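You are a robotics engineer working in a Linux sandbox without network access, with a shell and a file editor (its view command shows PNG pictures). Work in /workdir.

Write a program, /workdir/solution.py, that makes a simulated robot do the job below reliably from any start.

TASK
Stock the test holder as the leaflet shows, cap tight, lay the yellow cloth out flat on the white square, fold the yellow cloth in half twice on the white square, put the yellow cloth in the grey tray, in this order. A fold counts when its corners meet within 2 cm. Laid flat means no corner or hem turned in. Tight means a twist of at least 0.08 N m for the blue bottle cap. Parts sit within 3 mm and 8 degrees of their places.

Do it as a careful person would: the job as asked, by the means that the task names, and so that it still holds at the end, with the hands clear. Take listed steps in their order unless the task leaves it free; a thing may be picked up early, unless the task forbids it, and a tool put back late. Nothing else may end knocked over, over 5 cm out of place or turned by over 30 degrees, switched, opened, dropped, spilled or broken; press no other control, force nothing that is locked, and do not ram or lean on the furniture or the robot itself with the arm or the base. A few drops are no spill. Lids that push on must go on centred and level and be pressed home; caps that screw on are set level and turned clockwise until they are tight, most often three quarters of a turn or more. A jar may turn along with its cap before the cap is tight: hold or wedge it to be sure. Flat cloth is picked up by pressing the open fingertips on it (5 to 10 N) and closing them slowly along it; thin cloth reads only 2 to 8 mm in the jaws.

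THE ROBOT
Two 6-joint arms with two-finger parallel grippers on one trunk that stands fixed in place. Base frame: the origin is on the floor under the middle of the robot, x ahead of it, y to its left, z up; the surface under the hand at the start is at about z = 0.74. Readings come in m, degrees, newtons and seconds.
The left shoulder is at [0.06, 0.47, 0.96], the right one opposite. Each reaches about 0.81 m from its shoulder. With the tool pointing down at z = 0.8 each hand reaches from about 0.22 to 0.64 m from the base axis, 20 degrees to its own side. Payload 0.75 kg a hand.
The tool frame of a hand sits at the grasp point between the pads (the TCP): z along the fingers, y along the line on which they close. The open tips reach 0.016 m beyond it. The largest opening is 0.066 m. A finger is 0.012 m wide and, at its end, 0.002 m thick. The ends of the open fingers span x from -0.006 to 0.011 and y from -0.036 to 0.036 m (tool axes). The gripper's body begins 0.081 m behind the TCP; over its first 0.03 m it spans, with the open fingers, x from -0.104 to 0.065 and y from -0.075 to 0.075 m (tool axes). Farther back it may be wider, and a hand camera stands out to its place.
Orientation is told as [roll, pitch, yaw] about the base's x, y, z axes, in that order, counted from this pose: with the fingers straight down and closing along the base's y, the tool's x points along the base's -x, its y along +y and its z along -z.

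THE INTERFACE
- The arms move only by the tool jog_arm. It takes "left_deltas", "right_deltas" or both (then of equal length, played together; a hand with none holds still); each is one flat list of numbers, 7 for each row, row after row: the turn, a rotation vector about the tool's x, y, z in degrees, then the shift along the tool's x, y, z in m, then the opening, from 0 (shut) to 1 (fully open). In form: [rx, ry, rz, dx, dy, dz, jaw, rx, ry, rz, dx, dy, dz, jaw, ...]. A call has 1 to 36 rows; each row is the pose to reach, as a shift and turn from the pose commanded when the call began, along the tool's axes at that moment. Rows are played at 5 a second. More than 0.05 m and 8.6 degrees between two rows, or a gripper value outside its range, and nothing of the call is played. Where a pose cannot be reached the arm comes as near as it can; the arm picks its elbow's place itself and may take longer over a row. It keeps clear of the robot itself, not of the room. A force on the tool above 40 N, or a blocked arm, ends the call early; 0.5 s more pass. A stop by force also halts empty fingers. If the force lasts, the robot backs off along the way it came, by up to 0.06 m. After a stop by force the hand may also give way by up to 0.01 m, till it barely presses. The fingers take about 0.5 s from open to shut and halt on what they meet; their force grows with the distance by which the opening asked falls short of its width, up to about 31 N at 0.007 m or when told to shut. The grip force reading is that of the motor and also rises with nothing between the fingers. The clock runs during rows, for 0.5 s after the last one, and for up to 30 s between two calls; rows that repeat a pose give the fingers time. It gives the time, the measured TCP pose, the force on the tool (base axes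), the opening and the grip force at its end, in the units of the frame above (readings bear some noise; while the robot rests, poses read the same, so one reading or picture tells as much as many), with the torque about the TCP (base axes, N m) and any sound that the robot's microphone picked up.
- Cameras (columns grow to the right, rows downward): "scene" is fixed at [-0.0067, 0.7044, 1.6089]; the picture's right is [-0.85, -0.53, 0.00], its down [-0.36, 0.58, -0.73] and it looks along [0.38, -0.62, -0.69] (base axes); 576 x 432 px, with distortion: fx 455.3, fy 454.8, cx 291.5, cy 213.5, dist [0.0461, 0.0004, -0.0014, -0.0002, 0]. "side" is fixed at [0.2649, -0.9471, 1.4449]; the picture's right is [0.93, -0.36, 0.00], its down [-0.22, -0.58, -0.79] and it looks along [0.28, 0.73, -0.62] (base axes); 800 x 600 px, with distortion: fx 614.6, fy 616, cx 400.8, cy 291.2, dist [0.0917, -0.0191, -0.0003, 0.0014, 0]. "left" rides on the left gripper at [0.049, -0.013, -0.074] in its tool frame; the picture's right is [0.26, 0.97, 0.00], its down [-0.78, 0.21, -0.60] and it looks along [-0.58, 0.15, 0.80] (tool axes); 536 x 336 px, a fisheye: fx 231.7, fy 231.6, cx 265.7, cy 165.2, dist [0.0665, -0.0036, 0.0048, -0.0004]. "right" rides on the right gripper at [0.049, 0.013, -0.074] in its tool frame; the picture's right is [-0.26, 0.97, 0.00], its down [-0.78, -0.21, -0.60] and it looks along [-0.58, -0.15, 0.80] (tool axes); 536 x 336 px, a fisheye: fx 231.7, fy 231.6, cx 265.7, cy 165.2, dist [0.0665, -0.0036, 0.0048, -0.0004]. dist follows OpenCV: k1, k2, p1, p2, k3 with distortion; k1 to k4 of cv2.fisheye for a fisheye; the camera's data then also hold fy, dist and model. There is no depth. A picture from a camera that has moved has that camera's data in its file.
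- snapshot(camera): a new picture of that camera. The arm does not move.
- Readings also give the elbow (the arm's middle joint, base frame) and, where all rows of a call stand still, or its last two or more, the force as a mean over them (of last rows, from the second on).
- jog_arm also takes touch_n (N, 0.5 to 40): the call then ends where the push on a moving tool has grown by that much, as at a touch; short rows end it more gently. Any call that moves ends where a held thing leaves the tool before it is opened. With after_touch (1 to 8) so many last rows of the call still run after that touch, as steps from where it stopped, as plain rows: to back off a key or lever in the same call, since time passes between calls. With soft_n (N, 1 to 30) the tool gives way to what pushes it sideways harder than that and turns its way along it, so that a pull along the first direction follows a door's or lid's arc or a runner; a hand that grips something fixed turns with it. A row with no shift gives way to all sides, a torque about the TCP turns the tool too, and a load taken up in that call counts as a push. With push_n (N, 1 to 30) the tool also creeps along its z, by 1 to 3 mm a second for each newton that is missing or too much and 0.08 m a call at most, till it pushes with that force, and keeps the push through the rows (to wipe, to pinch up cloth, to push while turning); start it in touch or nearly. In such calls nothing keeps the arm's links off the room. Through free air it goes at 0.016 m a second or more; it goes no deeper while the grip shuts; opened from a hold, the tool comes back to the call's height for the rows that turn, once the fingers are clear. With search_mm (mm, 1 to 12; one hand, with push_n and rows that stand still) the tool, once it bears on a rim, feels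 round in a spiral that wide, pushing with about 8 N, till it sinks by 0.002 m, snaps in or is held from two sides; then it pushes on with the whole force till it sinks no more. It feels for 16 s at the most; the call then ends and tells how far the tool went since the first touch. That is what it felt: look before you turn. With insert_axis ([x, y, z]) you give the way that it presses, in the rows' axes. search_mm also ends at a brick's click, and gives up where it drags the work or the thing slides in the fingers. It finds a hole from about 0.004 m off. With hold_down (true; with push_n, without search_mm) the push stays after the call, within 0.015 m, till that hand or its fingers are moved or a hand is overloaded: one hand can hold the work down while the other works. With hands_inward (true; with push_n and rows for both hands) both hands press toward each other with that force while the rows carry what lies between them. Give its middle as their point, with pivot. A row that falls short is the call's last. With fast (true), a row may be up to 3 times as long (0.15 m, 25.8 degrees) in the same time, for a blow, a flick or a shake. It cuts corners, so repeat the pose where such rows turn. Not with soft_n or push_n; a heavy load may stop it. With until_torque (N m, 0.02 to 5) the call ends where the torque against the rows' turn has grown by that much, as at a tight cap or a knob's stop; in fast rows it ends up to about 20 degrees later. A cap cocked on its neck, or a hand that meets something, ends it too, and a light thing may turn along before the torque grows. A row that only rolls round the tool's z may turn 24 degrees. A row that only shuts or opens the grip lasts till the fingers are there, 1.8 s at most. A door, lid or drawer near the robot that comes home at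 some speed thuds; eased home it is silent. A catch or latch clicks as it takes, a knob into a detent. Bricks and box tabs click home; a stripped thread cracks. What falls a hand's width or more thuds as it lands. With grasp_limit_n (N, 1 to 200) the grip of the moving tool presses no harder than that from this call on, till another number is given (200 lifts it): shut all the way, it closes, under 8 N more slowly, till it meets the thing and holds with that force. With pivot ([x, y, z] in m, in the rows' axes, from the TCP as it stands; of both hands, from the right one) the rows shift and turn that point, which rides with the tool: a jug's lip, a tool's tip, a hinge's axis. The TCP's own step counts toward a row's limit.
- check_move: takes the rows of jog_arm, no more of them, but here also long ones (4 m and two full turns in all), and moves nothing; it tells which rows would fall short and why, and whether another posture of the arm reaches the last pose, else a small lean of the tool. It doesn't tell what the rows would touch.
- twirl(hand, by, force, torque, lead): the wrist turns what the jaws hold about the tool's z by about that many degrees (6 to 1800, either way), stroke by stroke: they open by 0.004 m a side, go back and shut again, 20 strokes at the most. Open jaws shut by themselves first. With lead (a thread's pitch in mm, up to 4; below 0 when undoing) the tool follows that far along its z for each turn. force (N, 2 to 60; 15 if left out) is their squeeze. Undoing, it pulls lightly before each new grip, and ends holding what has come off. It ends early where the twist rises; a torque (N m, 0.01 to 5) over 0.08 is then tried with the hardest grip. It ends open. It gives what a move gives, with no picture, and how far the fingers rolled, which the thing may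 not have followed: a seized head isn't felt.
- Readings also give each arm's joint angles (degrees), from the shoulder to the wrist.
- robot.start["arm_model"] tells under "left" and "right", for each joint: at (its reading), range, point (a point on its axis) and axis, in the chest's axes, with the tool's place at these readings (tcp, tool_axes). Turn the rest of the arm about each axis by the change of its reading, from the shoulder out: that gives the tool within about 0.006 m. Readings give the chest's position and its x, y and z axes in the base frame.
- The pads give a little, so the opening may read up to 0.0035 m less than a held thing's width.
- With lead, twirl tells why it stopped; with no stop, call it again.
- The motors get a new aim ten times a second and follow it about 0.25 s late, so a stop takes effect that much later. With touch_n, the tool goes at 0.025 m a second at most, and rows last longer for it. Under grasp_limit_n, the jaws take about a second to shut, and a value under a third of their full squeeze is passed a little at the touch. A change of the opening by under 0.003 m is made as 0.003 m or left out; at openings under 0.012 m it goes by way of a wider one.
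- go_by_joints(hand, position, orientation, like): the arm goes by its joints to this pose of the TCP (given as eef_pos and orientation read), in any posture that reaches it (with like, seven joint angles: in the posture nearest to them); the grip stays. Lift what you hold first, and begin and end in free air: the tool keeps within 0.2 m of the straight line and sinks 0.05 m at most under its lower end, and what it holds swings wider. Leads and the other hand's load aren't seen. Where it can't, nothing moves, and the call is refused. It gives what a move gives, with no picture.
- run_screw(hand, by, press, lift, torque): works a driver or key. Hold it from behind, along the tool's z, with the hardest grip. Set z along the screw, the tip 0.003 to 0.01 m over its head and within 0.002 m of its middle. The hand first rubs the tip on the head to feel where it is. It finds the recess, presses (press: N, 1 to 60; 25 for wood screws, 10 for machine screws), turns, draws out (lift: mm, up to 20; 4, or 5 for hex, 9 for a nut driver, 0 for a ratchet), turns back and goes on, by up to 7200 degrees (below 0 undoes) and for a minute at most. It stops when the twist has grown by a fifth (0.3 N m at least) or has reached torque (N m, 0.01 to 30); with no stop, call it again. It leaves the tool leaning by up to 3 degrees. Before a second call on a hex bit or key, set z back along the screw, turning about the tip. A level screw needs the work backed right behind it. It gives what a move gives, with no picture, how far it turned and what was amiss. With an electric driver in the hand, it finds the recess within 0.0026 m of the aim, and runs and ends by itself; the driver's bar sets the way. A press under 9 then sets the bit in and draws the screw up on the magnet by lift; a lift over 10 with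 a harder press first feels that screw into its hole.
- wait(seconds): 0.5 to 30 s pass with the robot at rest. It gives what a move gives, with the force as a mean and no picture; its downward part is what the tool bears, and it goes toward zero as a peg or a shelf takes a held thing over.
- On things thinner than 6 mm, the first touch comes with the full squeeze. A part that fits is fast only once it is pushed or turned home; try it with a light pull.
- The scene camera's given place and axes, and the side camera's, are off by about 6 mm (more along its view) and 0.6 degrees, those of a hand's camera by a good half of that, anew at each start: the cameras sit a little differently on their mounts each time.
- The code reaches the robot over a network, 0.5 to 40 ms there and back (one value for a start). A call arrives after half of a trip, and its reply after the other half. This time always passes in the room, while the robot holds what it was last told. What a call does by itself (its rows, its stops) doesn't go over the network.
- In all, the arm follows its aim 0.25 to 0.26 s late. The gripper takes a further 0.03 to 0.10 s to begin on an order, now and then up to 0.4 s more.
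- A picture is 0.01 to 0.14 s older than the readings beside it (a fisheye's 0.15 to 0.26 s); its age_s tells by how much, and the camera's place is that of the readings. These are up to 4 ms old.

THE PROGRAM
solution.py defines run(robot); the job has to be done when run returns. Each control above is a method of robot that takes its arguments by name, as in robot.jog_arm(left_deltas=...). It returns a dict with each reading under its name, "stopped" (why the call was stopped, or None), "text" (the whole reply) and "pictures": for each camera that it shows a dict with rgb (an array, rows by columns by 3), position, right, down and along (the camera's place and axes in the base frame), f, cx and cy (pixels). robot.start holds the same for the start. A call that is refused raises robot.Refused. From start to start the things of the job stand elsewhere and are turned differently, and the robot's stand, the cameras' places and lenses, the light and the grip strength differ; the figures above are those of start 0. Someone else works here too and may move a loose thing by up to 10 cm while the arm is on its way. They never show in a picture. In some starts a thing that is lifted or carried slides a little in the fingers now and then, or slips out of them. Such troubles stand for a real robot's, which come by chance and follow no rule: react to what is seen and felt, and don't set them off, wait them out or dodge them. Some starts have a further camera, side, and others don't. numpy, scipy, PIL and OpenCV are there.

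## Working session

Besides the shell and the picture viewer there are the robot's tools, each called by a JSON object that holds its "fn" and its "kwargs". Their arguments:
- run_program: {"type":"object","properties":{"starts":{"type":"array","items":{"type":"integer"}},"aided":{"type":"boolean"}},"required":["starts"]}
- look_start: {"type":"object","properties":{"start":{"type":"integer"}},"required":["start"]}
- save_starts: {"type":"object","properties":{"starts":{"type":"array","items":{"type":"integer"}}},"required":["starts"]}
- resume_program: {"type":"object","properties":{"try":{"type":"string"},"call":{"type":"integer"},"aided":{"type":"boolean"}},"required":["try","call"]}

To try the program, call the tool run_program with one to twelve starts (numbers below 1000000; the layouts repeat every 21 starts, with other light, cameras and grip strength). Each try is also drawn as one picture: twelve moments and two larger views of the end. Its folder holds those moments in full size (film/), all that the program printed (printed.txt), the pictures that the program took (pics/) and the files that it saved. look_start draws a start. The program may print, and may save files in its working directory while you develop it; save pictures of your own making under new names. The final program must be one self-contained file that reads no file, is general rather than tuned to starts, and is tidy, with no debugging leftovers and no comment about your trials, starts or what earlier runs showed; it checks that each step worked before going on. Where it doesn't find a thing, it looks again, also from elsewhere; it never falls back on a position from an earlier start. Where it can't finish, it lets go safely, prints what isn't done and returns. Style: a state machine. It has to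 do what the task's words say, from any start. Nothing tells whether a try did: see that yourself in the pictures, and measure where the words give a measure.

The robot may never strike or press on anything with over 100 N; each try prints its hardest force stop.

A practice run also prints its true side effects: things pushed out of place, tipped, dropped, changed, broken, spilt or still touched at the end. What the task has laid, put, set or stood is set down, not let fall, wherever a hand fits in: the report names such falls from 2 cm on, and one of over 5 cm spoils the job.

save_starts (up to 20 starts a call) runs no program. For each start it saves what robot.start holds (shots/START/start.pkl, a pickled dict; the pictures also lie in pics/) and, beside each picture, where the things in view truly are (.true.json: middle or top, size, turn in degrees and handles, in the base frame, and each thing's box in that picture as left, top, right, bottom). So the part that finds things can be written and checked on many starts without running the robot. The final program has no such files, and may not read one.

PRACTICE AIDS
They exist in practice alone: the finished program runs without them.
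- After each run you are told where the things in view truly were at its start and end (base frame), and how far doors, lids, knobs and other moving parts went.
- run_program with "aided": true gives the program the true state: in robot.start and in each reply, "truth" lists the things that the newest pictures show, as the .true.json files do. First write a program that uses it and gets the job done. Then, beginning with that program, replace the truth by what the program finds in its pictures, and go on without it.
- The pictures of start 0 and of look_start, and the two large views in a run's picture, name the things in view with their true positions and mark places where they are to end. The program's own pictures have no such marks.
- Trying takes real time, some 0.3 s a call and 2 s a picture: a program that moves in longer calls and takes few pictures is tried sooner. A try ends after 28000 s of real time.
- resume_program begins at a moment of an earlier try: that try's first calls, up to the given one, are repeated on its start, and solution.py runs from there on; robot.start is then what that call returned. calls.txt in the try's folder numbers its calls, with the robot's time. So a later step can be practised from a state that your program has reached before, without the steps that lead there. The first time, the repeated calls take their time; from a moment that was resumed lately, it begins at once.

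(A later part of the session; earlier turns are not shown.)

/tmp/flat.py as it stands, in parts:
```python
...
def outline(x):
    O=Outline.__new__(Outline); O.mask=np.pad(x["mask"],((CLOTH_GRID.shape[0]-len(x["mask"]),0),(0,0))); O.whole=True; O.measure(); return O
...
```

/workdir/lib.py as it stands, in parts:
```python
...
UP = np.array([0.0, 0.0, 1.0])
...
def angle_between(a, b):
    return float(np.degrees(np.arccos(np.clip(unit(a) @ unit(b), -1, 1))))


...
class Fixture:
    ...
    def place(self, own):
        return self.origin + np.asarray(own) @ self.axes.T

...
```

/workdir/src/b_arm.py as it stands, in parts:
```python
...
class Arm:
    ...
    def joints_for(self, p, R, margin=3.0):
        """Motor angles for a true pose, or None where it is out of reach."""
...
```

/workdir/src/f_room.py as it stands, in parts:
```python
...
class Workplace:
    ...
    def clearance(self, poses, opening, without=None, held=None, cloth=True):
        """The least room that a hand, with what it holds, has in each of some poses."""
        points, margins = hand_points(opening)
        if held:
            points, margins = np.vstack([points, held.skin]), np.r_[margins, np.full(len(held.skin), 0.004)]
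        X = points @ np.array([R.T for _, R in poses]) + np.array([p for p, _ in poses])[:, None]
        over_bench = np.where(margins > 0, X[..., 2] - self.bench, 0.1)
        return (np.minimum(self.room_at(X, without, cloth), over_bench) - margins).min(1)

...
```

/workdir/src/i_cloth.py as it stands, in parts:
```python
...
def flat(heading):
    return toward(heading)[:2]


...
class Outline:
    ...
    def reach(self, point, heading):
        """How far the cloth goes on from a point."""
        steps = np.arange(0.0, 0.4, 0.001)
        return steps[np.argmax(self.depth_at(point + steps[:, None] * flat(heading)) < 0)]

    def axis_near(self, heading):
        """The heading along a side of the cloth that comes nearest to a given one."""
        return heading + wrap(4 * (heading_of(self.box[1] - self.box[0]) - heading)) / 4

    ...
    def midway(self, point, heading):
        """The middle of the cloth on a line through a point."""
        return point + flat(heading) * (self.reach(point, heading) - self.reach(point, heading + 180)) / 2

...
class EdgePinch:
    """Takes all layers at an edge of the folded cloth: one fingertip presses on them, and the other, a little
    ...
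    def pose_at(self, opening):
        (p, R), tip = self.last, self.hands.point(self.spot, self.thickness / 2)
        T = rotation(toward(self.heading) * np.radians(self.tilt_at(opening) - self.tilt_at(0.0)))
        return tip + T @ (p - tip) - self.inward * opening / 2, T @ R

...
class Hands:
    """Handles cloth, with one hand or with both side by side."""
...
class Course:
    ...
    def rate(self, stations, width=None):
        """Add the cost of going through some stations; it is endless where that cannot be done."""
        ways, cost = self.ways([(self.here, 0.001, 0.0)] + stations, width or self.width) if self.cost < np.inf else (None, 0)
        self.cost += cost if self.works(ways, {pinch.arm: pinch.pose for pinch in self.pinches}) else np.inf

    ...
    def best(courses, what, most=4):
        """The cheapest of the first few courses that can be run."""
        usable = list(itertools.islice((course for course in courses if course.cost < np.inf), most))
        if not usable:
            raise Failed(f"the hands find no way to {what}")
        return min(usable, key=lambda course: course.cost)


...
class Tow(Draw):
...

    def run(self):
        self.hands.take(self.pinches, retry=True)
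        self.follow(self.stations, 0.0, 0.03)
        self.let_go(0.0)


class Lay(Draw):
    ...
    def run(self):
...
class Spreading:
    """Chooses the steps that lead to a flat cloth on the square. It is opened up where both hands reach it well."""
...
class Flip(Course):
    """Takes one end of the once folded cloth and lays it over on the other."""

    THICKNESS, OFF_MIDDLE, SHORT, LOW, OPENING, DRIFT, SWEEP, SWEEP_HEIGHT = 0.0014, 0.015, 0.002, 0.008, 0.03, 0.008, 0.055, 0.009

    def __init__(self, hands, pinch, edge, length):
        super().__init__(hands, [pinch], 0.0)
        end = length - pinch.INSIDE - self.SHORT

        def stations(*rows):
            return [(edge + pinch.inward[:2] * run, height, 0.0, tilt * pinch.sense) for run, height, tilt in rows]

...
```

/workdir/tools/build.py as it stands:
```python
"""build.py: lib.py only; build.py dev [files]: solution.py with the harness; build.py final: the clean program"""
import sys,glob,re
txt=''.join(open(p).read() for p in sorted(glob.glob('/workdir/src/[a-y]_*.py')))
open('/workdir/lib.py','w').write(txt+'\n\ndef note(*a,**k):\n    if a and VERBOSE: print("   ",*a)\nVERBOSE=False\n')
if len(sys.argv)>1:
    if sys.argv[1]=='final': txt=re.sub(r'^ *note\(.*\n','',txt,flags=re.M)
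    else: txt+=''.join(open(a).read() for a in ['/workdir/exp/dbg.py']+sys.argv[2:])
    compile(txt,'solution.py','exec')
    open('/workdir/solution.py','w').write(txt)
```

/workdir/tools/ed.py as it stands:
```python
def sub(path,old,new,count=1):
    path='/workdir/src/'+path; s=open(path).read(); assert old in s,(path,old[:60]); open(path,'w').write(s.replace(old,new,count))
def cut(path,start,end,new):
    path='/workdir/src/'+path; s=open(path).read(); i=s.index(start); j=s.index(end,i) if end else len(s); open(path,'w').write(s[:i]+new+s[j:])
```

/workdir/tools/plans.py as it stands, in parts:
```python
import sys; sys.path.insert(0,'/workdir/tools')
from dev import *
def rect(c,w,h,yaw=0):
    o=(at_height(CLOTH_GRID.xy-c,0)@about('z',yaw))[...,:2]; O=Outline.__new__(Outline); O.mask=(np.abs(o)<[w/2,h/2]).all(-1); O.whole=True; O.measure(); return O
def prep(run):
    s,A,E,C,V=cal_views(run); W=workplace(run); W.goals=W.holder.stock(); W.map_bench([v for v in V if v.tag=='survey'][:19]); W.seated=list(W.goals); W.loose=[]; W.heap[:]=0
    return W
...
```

```bash
cd /workdir && python3 - <<'E'
import sys; sys.path.insert(0,'/workdir/tools')
from ed import *
sub('f_room.py','np.where(margins > 0, X[..., 2] - self.bench, 0.1)','np.where(margins > 0, X[..., 2] - self.bench + 0.004, 0.1)')
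cut('i_cloth.py','    THICKNESS, OFF_MIDDLE, SHORT','    def run(self):\n        hands, pinch','''    THICKNESS, OFF_MIDDLE, SHORT, OPENING = 0.0014, 0.012, 0.002, 0.03

    def __init__(self, hands, pinch, edge, length, turn):
        super().__init__(hands, [pinch], turn)
        end = length - pinch.INSIDE - self.SHORT

        def stations(*rows, share=0.0):
            return [(edge + pinch.inward[:2] * run, height, share, tilt * pinch.sense) for run, height, tilt in rows]

        self.over = stations((pinch.INSIDE, 0.012, 12), (pinch.INSIDE + 0.03, 0.05, 12), (length / 2, 0.068, 10))
        self.down = stations((end - 0.035, 0.048, 4), (end - 0.008, 0.022, 4), (end, 0.008, 4))
        self.leave = stations((end + 0.008, 0.008, 4), (end + 0.01, 0.009, 4))
        self.leave += stations((end + 0.055, 0.009, 4), (end + 0.055, 0.07, 4), share=1.0)
        self.rate(self.over + self.down + self.leave)

    @classmethod
    def plan(cls, hands, outline):
        along = outline.axis_near(-90)
        middle = outline.midway(outline.centre, along + 90) + flat(along + 90) * cls.OFF_MIDDLE
        back, ahead = outline.reach(middle, along + 180), outline.reach(middle, along)
        edge = middle - flat(along) * back
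        pinches = [EdgePinch(hands, arm, edge, along, side, cls.THICKNESS) for arm in hands.place.arms for side in (90, -90)]
        return cls.best((cls(hands, pinch, edge, back + ahead, turn) for turn in (0, -12, -25) for pinch in pinches), "fold the cloth again", 2)

''')
E
python3 tools/build.py; python3 tools/plans.py 020_start0 020_start2 020_start1 020_start12 020_start14; python3 - <<'E'
import sys; sys.path.insert(0,'/workdir/tools')
from plans import *
W=prep('020_start1'); H=Hands(W); S=Spreading(H); O=rect(S.aim-[.055,.062],.132,.132); arm=W.arms[1]
for aside in (0,.008,.016,.024):
  for side in (90,-90):
    P=EdgePinch(H,arm,O.centre-[.066,aside],0,side,.0016)
    if P.last: 
        p,R=P.pose_at(P.span); q=arm.joints_for(p,R,margin=-9); print(aside,side,P.cost,round(angle_between(R[:,2],-UP)),np.degrees(q).round(),W.clearance([(p,R),P.last],P.span,cloth=False)*1e3)
E
```

```text
020_start0 sq [479.64  43.52] aim [ 0. -6.] look [True, True, True] [True, True, True]
   lay 0.6 0.9 again 0.6 0.5 1.6 1.6
   fold 0.5 0.6 0.6 0.6 0.5    flip 0.8l 0.9l 0.9l 0.7l 0.9l    stow 1.5r 1.4r 1.4r 1.5r 1.5r
020_start2 sq [492.86  96.05] aim [ 0. -6.] look [True, True, True] [True, True, True]
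   lay 0.8 1.8 again 0.9 0.6 2.8 2.8
   fold 0.6 0.7 0.9 0.6 0.6    flip 0.6l 0.7l 0.7l 0.4l 0.6l    stow 1.4r 1.4r 1.4r 1.5r 1.4r
020_start1 sq [439.37 285.28] aim [-20. -22.] look [True, True, True] [True, True, True]
   lay 3.6 NO again 3.9 0.8 NO NO
   fold 3.5 3.9 NO 4.5 2.4    flip 0.3l 0.3l 0.3l 0.3l 0.3l    stow NO NO NO NO 3.9r
020_start12 sq [432.71 289.35] aim [-20. -22.] look [True, True, True] [True, True, True]
   lay 3.4 NO again 3.6 0.8 NO NO
   fold 3.1 3.9 NO 4.5 2.3    flip 0.4l 0.4l 0.4l 0.3l 0.4l    stow NO NO NO NO 3.9r
020_start14 sq [442.41 285.55] aim [-20. -22.] look [True, True, True] [True, True, True]
   lay 3.6 NO again 3.8 0.8 NO NO
   fold 3.4 4.1 NO 4.8 2.5    flip 0.3l 0.3l 0.3l 0.3l 0.3l    stow NO NO NO NO 3.9r
0 90 inf 51 [ 64.  67.  50.  55.  22. -69.] [12.08  6.58]
0.008 90 inf 43 [ 65.  68.  45.  33.  29. -47.] [27.29 21.32]
0.016 90 inf 39 [ 65.  67.  44.  26.  34. -41.] [34.68 28.49]
0.016 -90 inf 37 [ 65.  67.  44.  24.  35. 141.] [21.9  15.45]
0.024 90 inf 35 [ 65.  67.  42.  21.  38. -36.] [41.89 35.47]
0.024 -90 inf 33 [ 65.  67.  42.  19.  40. 146.] [32.63 25.85]
```

```bash
cd /workdir && ls && wc -l src/*.py exp/dbg.py tools/*.py && cat tools/build.py
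```

```text
cal
exp
lib.py
pics
runs
shots
solution.py
src
start0
tools
view
   171 src/a_geometry.py
   299 src/b_arm.py
   237 src/c_views.py
   199 src/d_shapes.py
   317 src/e_scene.py
   242 src/f_room.py
   130 src/g_parts.py
   226 src/h_stock.py
   617 src/i_cloth.py
   203 src/j_job.py
    93 exp/dbg.py
     9 tools/build.py
    12 tools/calls.py
    13 tools/cl.py
    47 tools/dev.py
     4 tools/ed.py
    41 tools/fitkin.py
    33 tools/geo.py
    14 tools/holds.py
    21 tools/holdtest.py
    31 tools/kin.py
    46 tools/mock.py
    14 tools/mont.py
    23 tools/plans.py
    14 tools/plot.py
    84 tools/sfm.py
    22 tools/sh.py
    26 tools/stiff.py
    14 tools/track.py
    17 tools/ws.py
     5 tools/zoom.py
  3224 total
"""build.py: lib.py only; build.py dev [files]: solution.py with the harness; build.py final: the clean program"""
import sys,glob,re
txt=''.join(open(p).read() for p in sorted(glob.glob('/workdir/src/[a-y]_*.py')))
open('/workdir/lib.py','w').write(txt+'\n\ndef note(*a,**k):\n    if a and VERBOSE: print("   ",*a)\nVERBOSE=False\n')
if len(sys.argv)>1:
    if sys.argv[1]=='final': txt=re.sub(r'^ *note\(.*\n','',txt,flags=re.M)
    else: txt+=''.join(open(a).read() for a in ['/workdir/exp/dbg.py']+sys.argv[2:])
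    compile(txt,'solution.py','exec')
    open('/workdir/solution.py','w').write(txt)
```

```bash
cd /workdir && cat src/a_geometry.py src/b_arm.py
```

```text
import contextlib
import functools
import itertools

import cv2
import numpy as np
from scipy import ndimage, optimize, sparse

cv2.setNumThreads(1)

HANDS = ("left", "right")
UP = np.array([0.0, 0.0, 1.0])
TOOL_DOWN = np.diag([-1.0, 1.0, -1.0])


class Failed(Exception):
    """A step that did not work out."""


class Moved(Failed):
    """Something is not where it was last seen."""


class Blocked(Failed):
    """One arm is in the way of the other."""


# ---------------------------------------------------------------- geometry

def norm(v):
    return np.linalg.norm(v, axis=-1)


def unit(v):
    v = np.asarray(v, float)
    return v / (norm(v)[..., None] + 1e-12)


def skew(v):
    x, y, z = np.moveaxis(np.asarray(v, float), -1, 0)
    o = np.zeros_like(x)
    return np.stack([np.stack([o, -z, y], -1), np.stack([z, o, -x], -1), np.stack([-y, x, o], -1)], -2)


def rotation(vector):
    return cv2.Rodrigues(np.asarray(vector, float).reshape(3, 1))[0]


def turn_of(R):
    """The rotation vector of a rotation matrix."""
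    v = np.array([R[2, 1] - R[1, 2], R[0, 2] - R[2, 0], R[1, 0] - R[0, 1]]) / 2
    s, c = norm(v), (np.trace(R) - 1) / 2
    if c < -0.99:
        return cv2.Rodrigues(R)[0].ravel()
    return v * (np.arctan2(s, c) / s if s > 1e-12 else 1.0)


def about(axis, degrees):
    return rotation(np.eye(3)["xyz".index(axis)] * np.radians(degrees))


def nearest_rotation(M):
    u, _, vt = np.linalg.svd(M)
    return u @ vt


def tool_axes(heading, lean=0.0, roll=0.0):
    """Fingers down, leaning out by `lean` toward `heading`, rolled about themselves (degrees)."""
    return about("z", heading) @ about("y", -lean) @ about("z", roll) @ TOOL_DOWN


def from_angles(angles):
    return about("z", angles[2]) @ about("y", angles[1]) @ about("x", angles[0]) @ TOOL_DOWN


def to_angles(R):
    M = R @ TOOL_DOWN
    return np.degrees([np.arctan2(M[2, 1], M[2, 2]), -np.arcsin(np.clip(M[2, 0], -1, 1)), np.arctan2(M[1, 0], M[0, 0])])


def between(first, second, share):
    """The pose some share of the way from one pose to another."""
    (p0, R0), (p1, R1) = first, second
    return p0 + (p1 - p0) * share, rotation(turn_of(R1 @ R0.T) * share) @ R0


def heading_of(v):
    return float(np.degrees(np.arctan2(v[1], v[0])))


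def toward(heading):
    return np.array([np.cos(np.radians(heading)), np.sin(np.radians(heading)), 0.0])


def wrap(degrees):
    return (degrees + 180) % 360 - 180


def angle_between(a, b):
    return float(np.degrees(np.arccos(np.clip(unit(a) @ unit(b), -1, 1))))


def at_height(xy, z):
    xy = np.asarray(xy, float)[..., :2]
    return np.concatenate([xy, np.broadcast_to(z, xy.shape[:-1])[..., None]], -1)


def ramp(value, low, high):
    """0 at `low`, 1 at `high`, straight in between."""
    return np.clip((value - low) / (high - low), 0, 1)


def frame_around(axis):
    """Three axes, as columns, of which the third is the given one."""
    side = unit(np.cross(UP, axis)) if abs(axis[2]) < 0.9 else unit(np.cross(axis, [1.0, 0.0, 0.0]))
    return np.stack([side, np.cross(axis, side), axis], 1)


def circle(count):
    angles = np.arange(count) * 2 * np.pi / count
    return np.stack([np.cos(angles), np.sin(angles), 0 * angles], 1)


def sample(image, uv):
    """Bilinear values of an image at pixel positions of any shape."""
    flat = np.nan_to_num(np.asarray(uv, np.float32).reshape(-1, 2), nan=-9.0)
    count = len(flat)
    grid = np.resize(flat, (count // 1000 + 1, 1000, 2)) if count else np.zeros((1, 1, 2), np.float32)
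    values = cv2.remap(image, grid, None, cv2.INTER_LINEAR, borderMode=cv2.BORDER_CONSTANT, borderValue=0)
    return values.reshape((-1,) + image.shape[2:])[:count].reshape(np.shape(uv)[:-1] + image.shape[2:])


class Lens:
    """Maps between directions in a camera's own axes and its pixels."""

    def __init__(self, picture):
        self.focal = np.array([picture["f"], picture.get("fy", picture["f"])])
        self.centre = np.array([picture["cx"], picture["cy"]])
        self.k = np.r_[picture.get("dist", []), np.zeros(5)][:5]
        self.fisheye = picture.get("model") == "fisheye"

    def distort(self, xy):
        k, (x, y) = self.k, np.moveaxis(xy, -1, 0)
        r2 = np.minimum(x * x + y * y, 2.0)
        s = 1 + r2 * (k[0] + r2 * (k[1] + r2 * k[4]))
        return np.stack([x * s + 2 * k[2] * x * y + k[3] * (r2 + 2 * x * x),
                         y * s + k[2] * (r2 + 2 * y * y) + 2 * k[3] * x * y], -1)

    def spread(self, angle):
        k, a2 = self.k, np.minimum(angle * angle, 2.5)
        return angle * (1 + a2 * (k[0] + a2 * (k[1] + a2 * (k[2] + a2 * k[3]))))

    def pixels(self, X):
        if self.fisheye:
            r = np.hypot(X[..., 0], X[..., 1]) + 1e-12
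            xy = X[..., :2] * (self.spread(np.arctan2(r, X[..., 2])) / r)[..., None]
        else:
            xy = self.distort(X[..., :2] / np.maximum(X[..., 2:], 1e-3))
        return xy * self.focal + self.centre

    def directions(self, uv):
        xy = (np.asarray(uv, float) - self.centre) / self.focal
        if self.fisheye:
            r, angles = norm(xy) + 1e-12, np.linspace(0, 1.6, 800)
            angle = np.interp(r, self.spread(angles), angles)
            return np.concatenate([xy * (np.sin(angle) / r)[..., None], np.cos(angle)[..., None]], -1)
        ideal = xy.copy()
        for _ in range(8):
            ideal += xy - self.distort(ideal)
        return unit(at_height(ideal, 1.0))


# ---------------------------------------------------------------- arms

# A finger at some places along the tool's z: its span in x, and its inner and outer face beyond the opening.
FINGER = 0.001 * np.array([[-80, -24, 24, 7.0, 26.0], [-52, -28, 29, 6.5, 26.0], [-36, -21, 20, 5.0, 23.5],
                           [10, -2.5, 9, 0.5, 4.0], [16, -0.5, 8, 0.0, 2.0]]).T


HAND_BALLS = 0.001 * np.array([[3, 0, 0, 25], [0, 0, -45, 45], [0, -50, -90, 36], [0, 50, -90, 36], [0, 0, -100, 45],
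                               [48, 0, -85, 32], [-80, 0, -105, 38], [-80, 0, -135, 38]])


def finger_distance(X, opening):
    """Roughly how far points, in tool axes, lie from the fingers."""
    x, y, z = X[..., 0], np.abs(X[..., 1]) - opening / 2, X[..., 2]
    low, high, inner, outer = (np.interp(z, FINGER[0], column) for column in FINGER[1:])
    return np.maximum.reduce([low - x, x - high, inner - y, y - outer, z - FINGER[0, -1]])


def hand_points(opening):
    """Points all over a hand, in tool axes, and the room that each should keep."""
    fingers = [[x, side * (y + opening / 2), z] for z in (0.016, 0.01, 0.002, -0.008, -0.02, -0.036, -0.052, -0.07)
               for low, high, *faces in [[np.interp(z, FINGER[0], column) for column in FINGER[1:]]]
               for x in np.linspace(low, high, 4) for y in faces for side in (-1, 1)]
    blocks = [((-25, 25), range(-75, 76, 25), (-78, -103)), ((40, 65), (-25, 0, 25), (-80, -100)),
              ((-108, -85, -60), (-28, 0, 28), (-98, -140)), ((-38, 0, 38), (-38, 0, 38), (-140, -200))]
    body = 0.001 * np.array([point for block in blocks for point in itertools.product(*block)])
    return np.vstack([fingers, body]), np.r_[np.zeros(len(fingers)), np.full(len(body), 0.008)]


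class Chain:
    """The kinematics of one arm, as its motors tell them."""

    USED = [0, 1, 3, 4, 5, 6]
    MASSES = np.array([0.79, 0.32, 0.41, 0.12, 0.6])

    def __init__(self, model, chest, chest_axes):
        self.zero = np.radians(np.array(model["at"])[self.USED])
        self.limits = np.radians(np.array(model["range"])[self.USED])
        self.points = np.array(model["point"])[self.USED] @ chest_axes + chest
        self.axes = unit(np.array(model["axis"])[self.USED] @ chest_axes)
        self.tcp = np.array(model["tcp"]) @ chest_axes + chest
        self.tool = nearest_rotation((np.array(model["tool_axes"]) @ chest_axes).T)
        self.shoulder = self.points[1]

    def frames(self, q):
        R, t, axes, points = np.eye(3), np.zeros(3), np.empty((6, 3)), np.empty((6, 3))
        for j in range(6):
            axes[j], points[j] = R @ self.axes[j], R @ self.points[j] + t
            R = R @ rotation(self.axes[j] * (q[j] - self.zero[j]))
            t = points[j] - R @ self.points[j]
        return R @ self.tcp + t, R @ self.tool, axes, points

    def pose(self, q):
        return self.frames(q)[:2]

    def jacobian(self, q, point=None):
        p, _, axes, points = self.frames(q)
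        return np.vstack([np.cross(axes, (p if point is None else point) - points).T, axes.T])

    def posture(self, p, R):
        """Joint angles with the elbow up and the wrist bent down that come near a pose."""
        wrist = p - R[:, 2] * norm(self.tcp - self.points[4])
        span = wrist - self.shoulder
        upper, fore = self.points[2] - self.shoulder, self.points[4] - self.points[2]
        a, b, c = norm(upper), norm(fore), norm(span)
        if not abs(a - b) + 0.1 < c < a + b - 0.002:
            return None
        out = unit(at_height(upper + fore, 0.0))
        slope = lambda v: np.arctan2(v[2], v @ out)
        upper_slope = np.arcsin(span[2] / c) + np.arccos((a * a + c * c - b * b) / (2 * a * c))
        fore_slope = np.arcsin(span[2] / c) - np.arccos((b * b + c * c - a * a) / (2 * b * c))
        q = self.zero.copy()
        q[0] += np.radians(wrap(heading_of(span) - heading_of(out))) * np.sign(self.axes[0, 2])
        q[1] += slope(upper) - upper_slope
        q[2] += slope(fore) - fore_slope - (slope(upper) - upper_slope)
        q[3:] = 0.0
        _, straight, axes, _ = self.frames(q)
        forward, across = straight[:, 2], axes[4]
        bend = np.cross(forward, R[:, 2])
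        q[4] = np.arctan2(norm(bend), forward @ R[:, 2])
        q[3] = np.arctan2(np.cross(across, bend) @ axes[3], across @ bend)
        _, unrolled, axes, _ = self.frames(q)
        q[5] = np.arctan2(np.cross(unrolled[:, 0], R[:, 0]) @ axes[5], unrolled[:, 0] @ R[:, 0])
        return q

    def weight_torque(self, q):
        _, R, axes, points = self.frames(q)
        middles = np.vstack([(points[1:5] + points[2:6]) / 2, points[5] + R @ [-0.015, 0.0, 0.01]])
        return np.array([axes[j] @ np.cross(middles[j - 1:] - points[j], -9.81 * UP).T @ self.MASSES[j - 1:]
                         for j in (1, 2)])


class Arm:
    """One arm. Poses are true poses: the calibrated joint offsets, sag and friction are allowed for."""

    STEP, STEP_DEGREES = 0.04, 7.5
    MAX_OPENING = 0.066
    GIVE = np.radians([0.55, 0.3, 0.25, 1.2, 1.2, 5.7])

    def __init__(self, robot, hand):
        start = robot.start
        self.robot, self.hand = robot, hand
        self.chain = Chain(start["arm_model"][hand], np.array(start["chest position"]), np.array(start["chest axes"]))
        self.offsets = np.zeros(6)
        self.jaw = 1.0
        self.read(start, astray=True)

    def read(self, reply, astray=False):
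        """Take in a reply; `astray` tells that the call has left the commanded pose unknown."""
        self.reply = reply
        self.opening, self.squeeze = reply[self.hand + "_opening"], reply[self.hand + "_gripper_force"]
        self.force = np.array(reply.get(self.hand + "_mean force", reply[self.hand + "_wrist_force"]))
        q = np.radians(np.array(reply[self.hand + "_joint angles"])[Chain.USED])
        p, R = self.chain.pose(q)
        weights = np.array([1, 1, 1, 0.15, 0.15, 0.15])
        J = self.chain.jacobian(q) * weights[:, None]
        miss = np.r_[reply[self.hand + "_eef_pos"] - p, turn_of(from_angles(reply[self.hand + "_orientation"]) @ R.T)] * weights
        self.q = q + np.linalg.solve(J.T @ J + 0.15 ** 2 * np.eye(6), J.T @ miss)
        if astray or reply.get("stopped"):
            self.command, self.astray = self.q - self.lag(self.q, 0), True

    def check_stop(self):
        """A call may end because something left the fingers; any other stop is a fault."""
        if self.reply["stopped"] and "left the tool" not in self.reply["stopped"]:
            raise Failed(f"an arm was {self.reply['stopped']}")

    @property
    def pose(self):
        return self.chain.pose(self.q + self.offsets)

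    def joints_for(self, p, R, margin=3.0):
        """Motor angles for a true pose, or None where it is out of reach."""
        q = self.chain.posture(np.asarray(p, float), R)
        if q is None:
            return None
        q = q - self.offsets
        low, high = np.maximum(self.chain.limits[:, 0], np.radians([-180, -180, 11, -123, 7, -180])), self.chain.limits[:, 1]
        return q if min((q - low).min(), (high - q).min(), np.radians(123) - q[3]) > np.radians(margin) else None

    def strain(self, q):
        """A cost for postures near the ends of the arm's range."""
        elbow, twist, bend, roll = np.abs(np.degrees(q[2:]))
        return ramp(elbow, 45, 14) + ramp(bend, 30, 10) + 0.4 * ramp(twist, 20, 120) + 0.3 * ramp(roll, 0, 180) ** 2

    def bulk(self, q):
        """Balls that cover the arm from the elbow on: their middles and radii."""
        p, R, _, joints = self.chain.frames(q + self.offsets)
        links = np.vstack([np.linspace(joints[2], joints[4], 9), np.linspace(joints[4], p - R[:, 2] * 0.13, 4)])
        return np.vstack([p + HAND_BALLS[:, :3] @ R.T, links]), np.r_[HAND_BALLS[:, 3], np.full(len(links), 0.05)]

    def gap_to(self, other, q, other_q):
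        """The room between two arms at some motor angles."""
        (mine, my_radii), (theirs, their_radii) = self.bulk(q), other.bulk(other_q)
        return (norm(mine[:, None] - theirs) - my_radii[:, None] - their_radii).min()

    def heading_to(self, point):
        return heading_of(np.asarray(point)[:2] - self.chain.shoulder[:2])

    def distance_to(self, point):
        return norm(np.asarray(point)[..., :2] - self.chain.shoulder[:2])

    def lag(self, q, direction):
        """How far the joints rest from their command after moving in a direction (-1 to 1 for each)."""
        shoulder, elbow = self.chain.weight_torque(q)
        sag = np.array([0.0, 0.171 * shoulder, 0.163 * elbow, 0.0, 0.03, 0.0])
        friction = np.array([0.26, 0.101 * abs(shoulder), 0.40, 0.10, 0.08, 0.32])
        return np.radians(sag - friction * direction)

    def commands_for(self, path):
        """Joint commands that lead along a path of motor angles."""
        commands, before, middle = [], self.q, self.lag(self.q, 0)
        direction = np.clip((self.q - self.command - middle) / (self.lag(self.q, 1) - middle), -1, 1)
        for q in path:
            direction = np.clip(direction + (q - before) / np.radians(0.06), -1, 1)
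            commands.append(q - self.lag(q, direction))
            before = q
        return commands

    def command_to_push(self, q, force):
        """The joint command with which the tool, held up at some motor angles, pushes with a force."""
        torque = np.asarray(force) @ self.chain.jacobian(q)[:3]
        return q - self.lag(q, np.clip(torque / 0.3, -1, 1)) + self.GIVE * torque

    def swing(self, q):
        """Go by the joints, through free air; the commanded pose is known afterwards."""
        command = q - self.lag(q, np.clip((q - self.q) / np.radians(0.06), -1, 1))
        p, R = self.chain.pose(command)
        try:
            reply = self.robot.go_by_joints(hand=self.hand, position=p.tolist(), orientation=to_angles(R).tolist(),
                                            like=np.insert(np.degrees(command), 2, 0.0).tolist())
        except self.robot.Refused as refusal:
            raise Failed(f"the {self.hand} arm finds no way ({refusal})")
        self.command, self.astray = command, False
        self.read(reply)

    def rows_for(self, commands, jaws):
        p0, R0 = self.chain.pose(self.command)
        rows = []
        for command, jaw in zip(commands, jaws):
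            p, R = self.chain.pose(command)
            rows += [*np.degrees(turn_of(R0.T @ R)), *(R0.T @ (p - p0)), jaw]
        return [round(float(v), 6) for v in rows]

    def rows_needed(self, poses, step, start=None):
        """How many rows each straight line through some poses takes."""
        poses = [start or self.pose] + list(poses)
        return [int(np.ceil(max(norm(p1 - p0) / step, np.degrees(norm(turn_of(R1 @ R0.T))) / self.STEP_DEGREES, 1e-6)))
                for (p0, R0), (p1, R1) in zip(poses, poses[1:])]

    def path_through(self, poses, counts=None, start=None):
        """Motor angles along straight lines through true poses, or None where one is out of reach."""
        counts = self.rows_needed(poses, self.STEP, start) if counts is None else counts
        path = [self.joints_for(*between(first, second, (k + 1) / count), margin=-2.0)
                for first, second, count in zip([start or self.pose] + list(poses), poses, counts) for k in range(count)]
        if any(q is None for q in path) or np.abs(np.diff([path[0]] + path, axis=0)).max() > 0.6:
            return None
        return path

    def move(self, poses, **options):
        return move({self: poses}, **options)

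    def shift(self, vector, **options):
        p, R = self.pose
        return self.move([(p + vector, R)], **options)

    def bear(self, q, force):
        """Push with a force on what holds the tool up at some motor angles; without force, come to rest there."""
        return play({self: [self.command_to_push(q, force)]})

    def roll(self, degrees):
        """Turn the last joint alone, clockwise as seen from the wrist. Gives the twist that it then reads."""
        count = int(np.ceil(abs(degrees) / 20))
        commands = [self.command + np.eye(6)[5] * np.radians(degrees) * (k + 1) / count for k in range(count)]
        reply = self.robot.jog_arm(**{self.hand + "_deltas": self.rows_for(commands, [self.jaw] * count)})
        self.command = commands[-1]
        self.read(reply)
        return -np.array(reply[self.hand + "_torque"]) @ self.pose[1][:, 2]

    def aim(self, own, goal, within=0.0004):
        """Bring a point that rides with the tool over a goal, by the wrist alone, whose joints stick least."""
        for _ in range(3):
            p, R = self.pose
            miss = (goal - p - R @ own)[:2]
            if norm(miss) < within:
                break
            J = self.chain.jacobian(self.q + self.offsets, p + R @ own)[:2, 3:5]
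            change = np.zeros(6)
            change[3:5] = np.linalg.solve(J.T @ J + 0.015 ** 2 * np.eye(2), J.T @ miss)
            slack = self.commands_for([self.q + change])[0] - self.command
            play({self: [self.command + np.where(change * slack > change ** 2, slack, change) * (change != 0)]})

    def grip(self, opening, rows=1, **options):
        """Set the fingers to an opening in metres, evenly over some rows."""
        jaws = np.linspace(self.jaw, np.clip(opening / self.MAX_OPENING, 0, 1), rows + 1)[1:]
        deltas = [v for jaw in jaws for v in [0.0] * 6 + [float(jaw)]]
        self.jaw = float(jaws[-1])
        self.read(self.robot.jog_arm(**{self.hand + "_deltas": deltas}, **options), astray="push_n" in options)

    def press(self, force, rows=3, **options):
        """Creep straight down until the tool pushes with a force."""
        self.grip(self.jaw * self.MAX_OPENING, rows, push_n=force, **options)

    def pause(self, seconds=0.5):
        self.read(self.robot.wait(seconds=seconds))


def play(commands, opening=None, **options):
    """Run joint commands of one arm, or of both side by side; tells whether nothing stopped them."""
    arms = list(commands)
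    given = np.array([[arm.command] + list(commands[arm]) for arm in arms]).swapaxes(0, 1)
    rows = []
    for before, after in zip(given, given[1:]):
        count = max(arm.rows_needed([arm.chain.pose(b)], 0.045, arm.chain.pose(a))[0] for arm, a, b in zip(arms, before, after))
        rows += [before + (after - before) * (k + 1) / count for k in range(count)]
    jaws = [np.linspace(arm.jaw, arm.jaw if opening is None else min(opening / arm.MAX_OPENING, 1), len(rows) + 1)[1:] for arm in arms]
    for k in range(0, len(rows), 36):
        part = np.array(rows[k:k + 36])
        reply = arms[0].robot.jog_arm(**{arm.hand + "_deltas": arm.rows_for(part[:, n], jaws[n][k:k + 36])
                                         for n, arm in enumerate(arms)}, **options)
        for n, arm in enumerate(arms):
            arm.command, arm.jaw = part[-1, n], float(jaws[n][k:k + 36][-1])
            arm.read(reply, astray="push_n" in options)
        if reply["stopped"]:
            return False
    return True


def move(ways, step=Arm.STEP, rest=0, **options):
    """Lead one hand, or both side by side, along straight lines through true poses."""
    counts = np.max([arm.rows_needed(poses, step) for arm, poses in ways.items()], axis=0)
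    commands = {}
    for arm, poses in ways.items():
        path = arm.path_through(poses, counts)
        if path is None:
            raise Failed(f"the {arm.hand} hand has no straight way to {np.round(poses[-1][0], 3)}")
        commands[arm] = arm.commands_for(path + path[-1:] * rest)
    return play(commands, **options)
```

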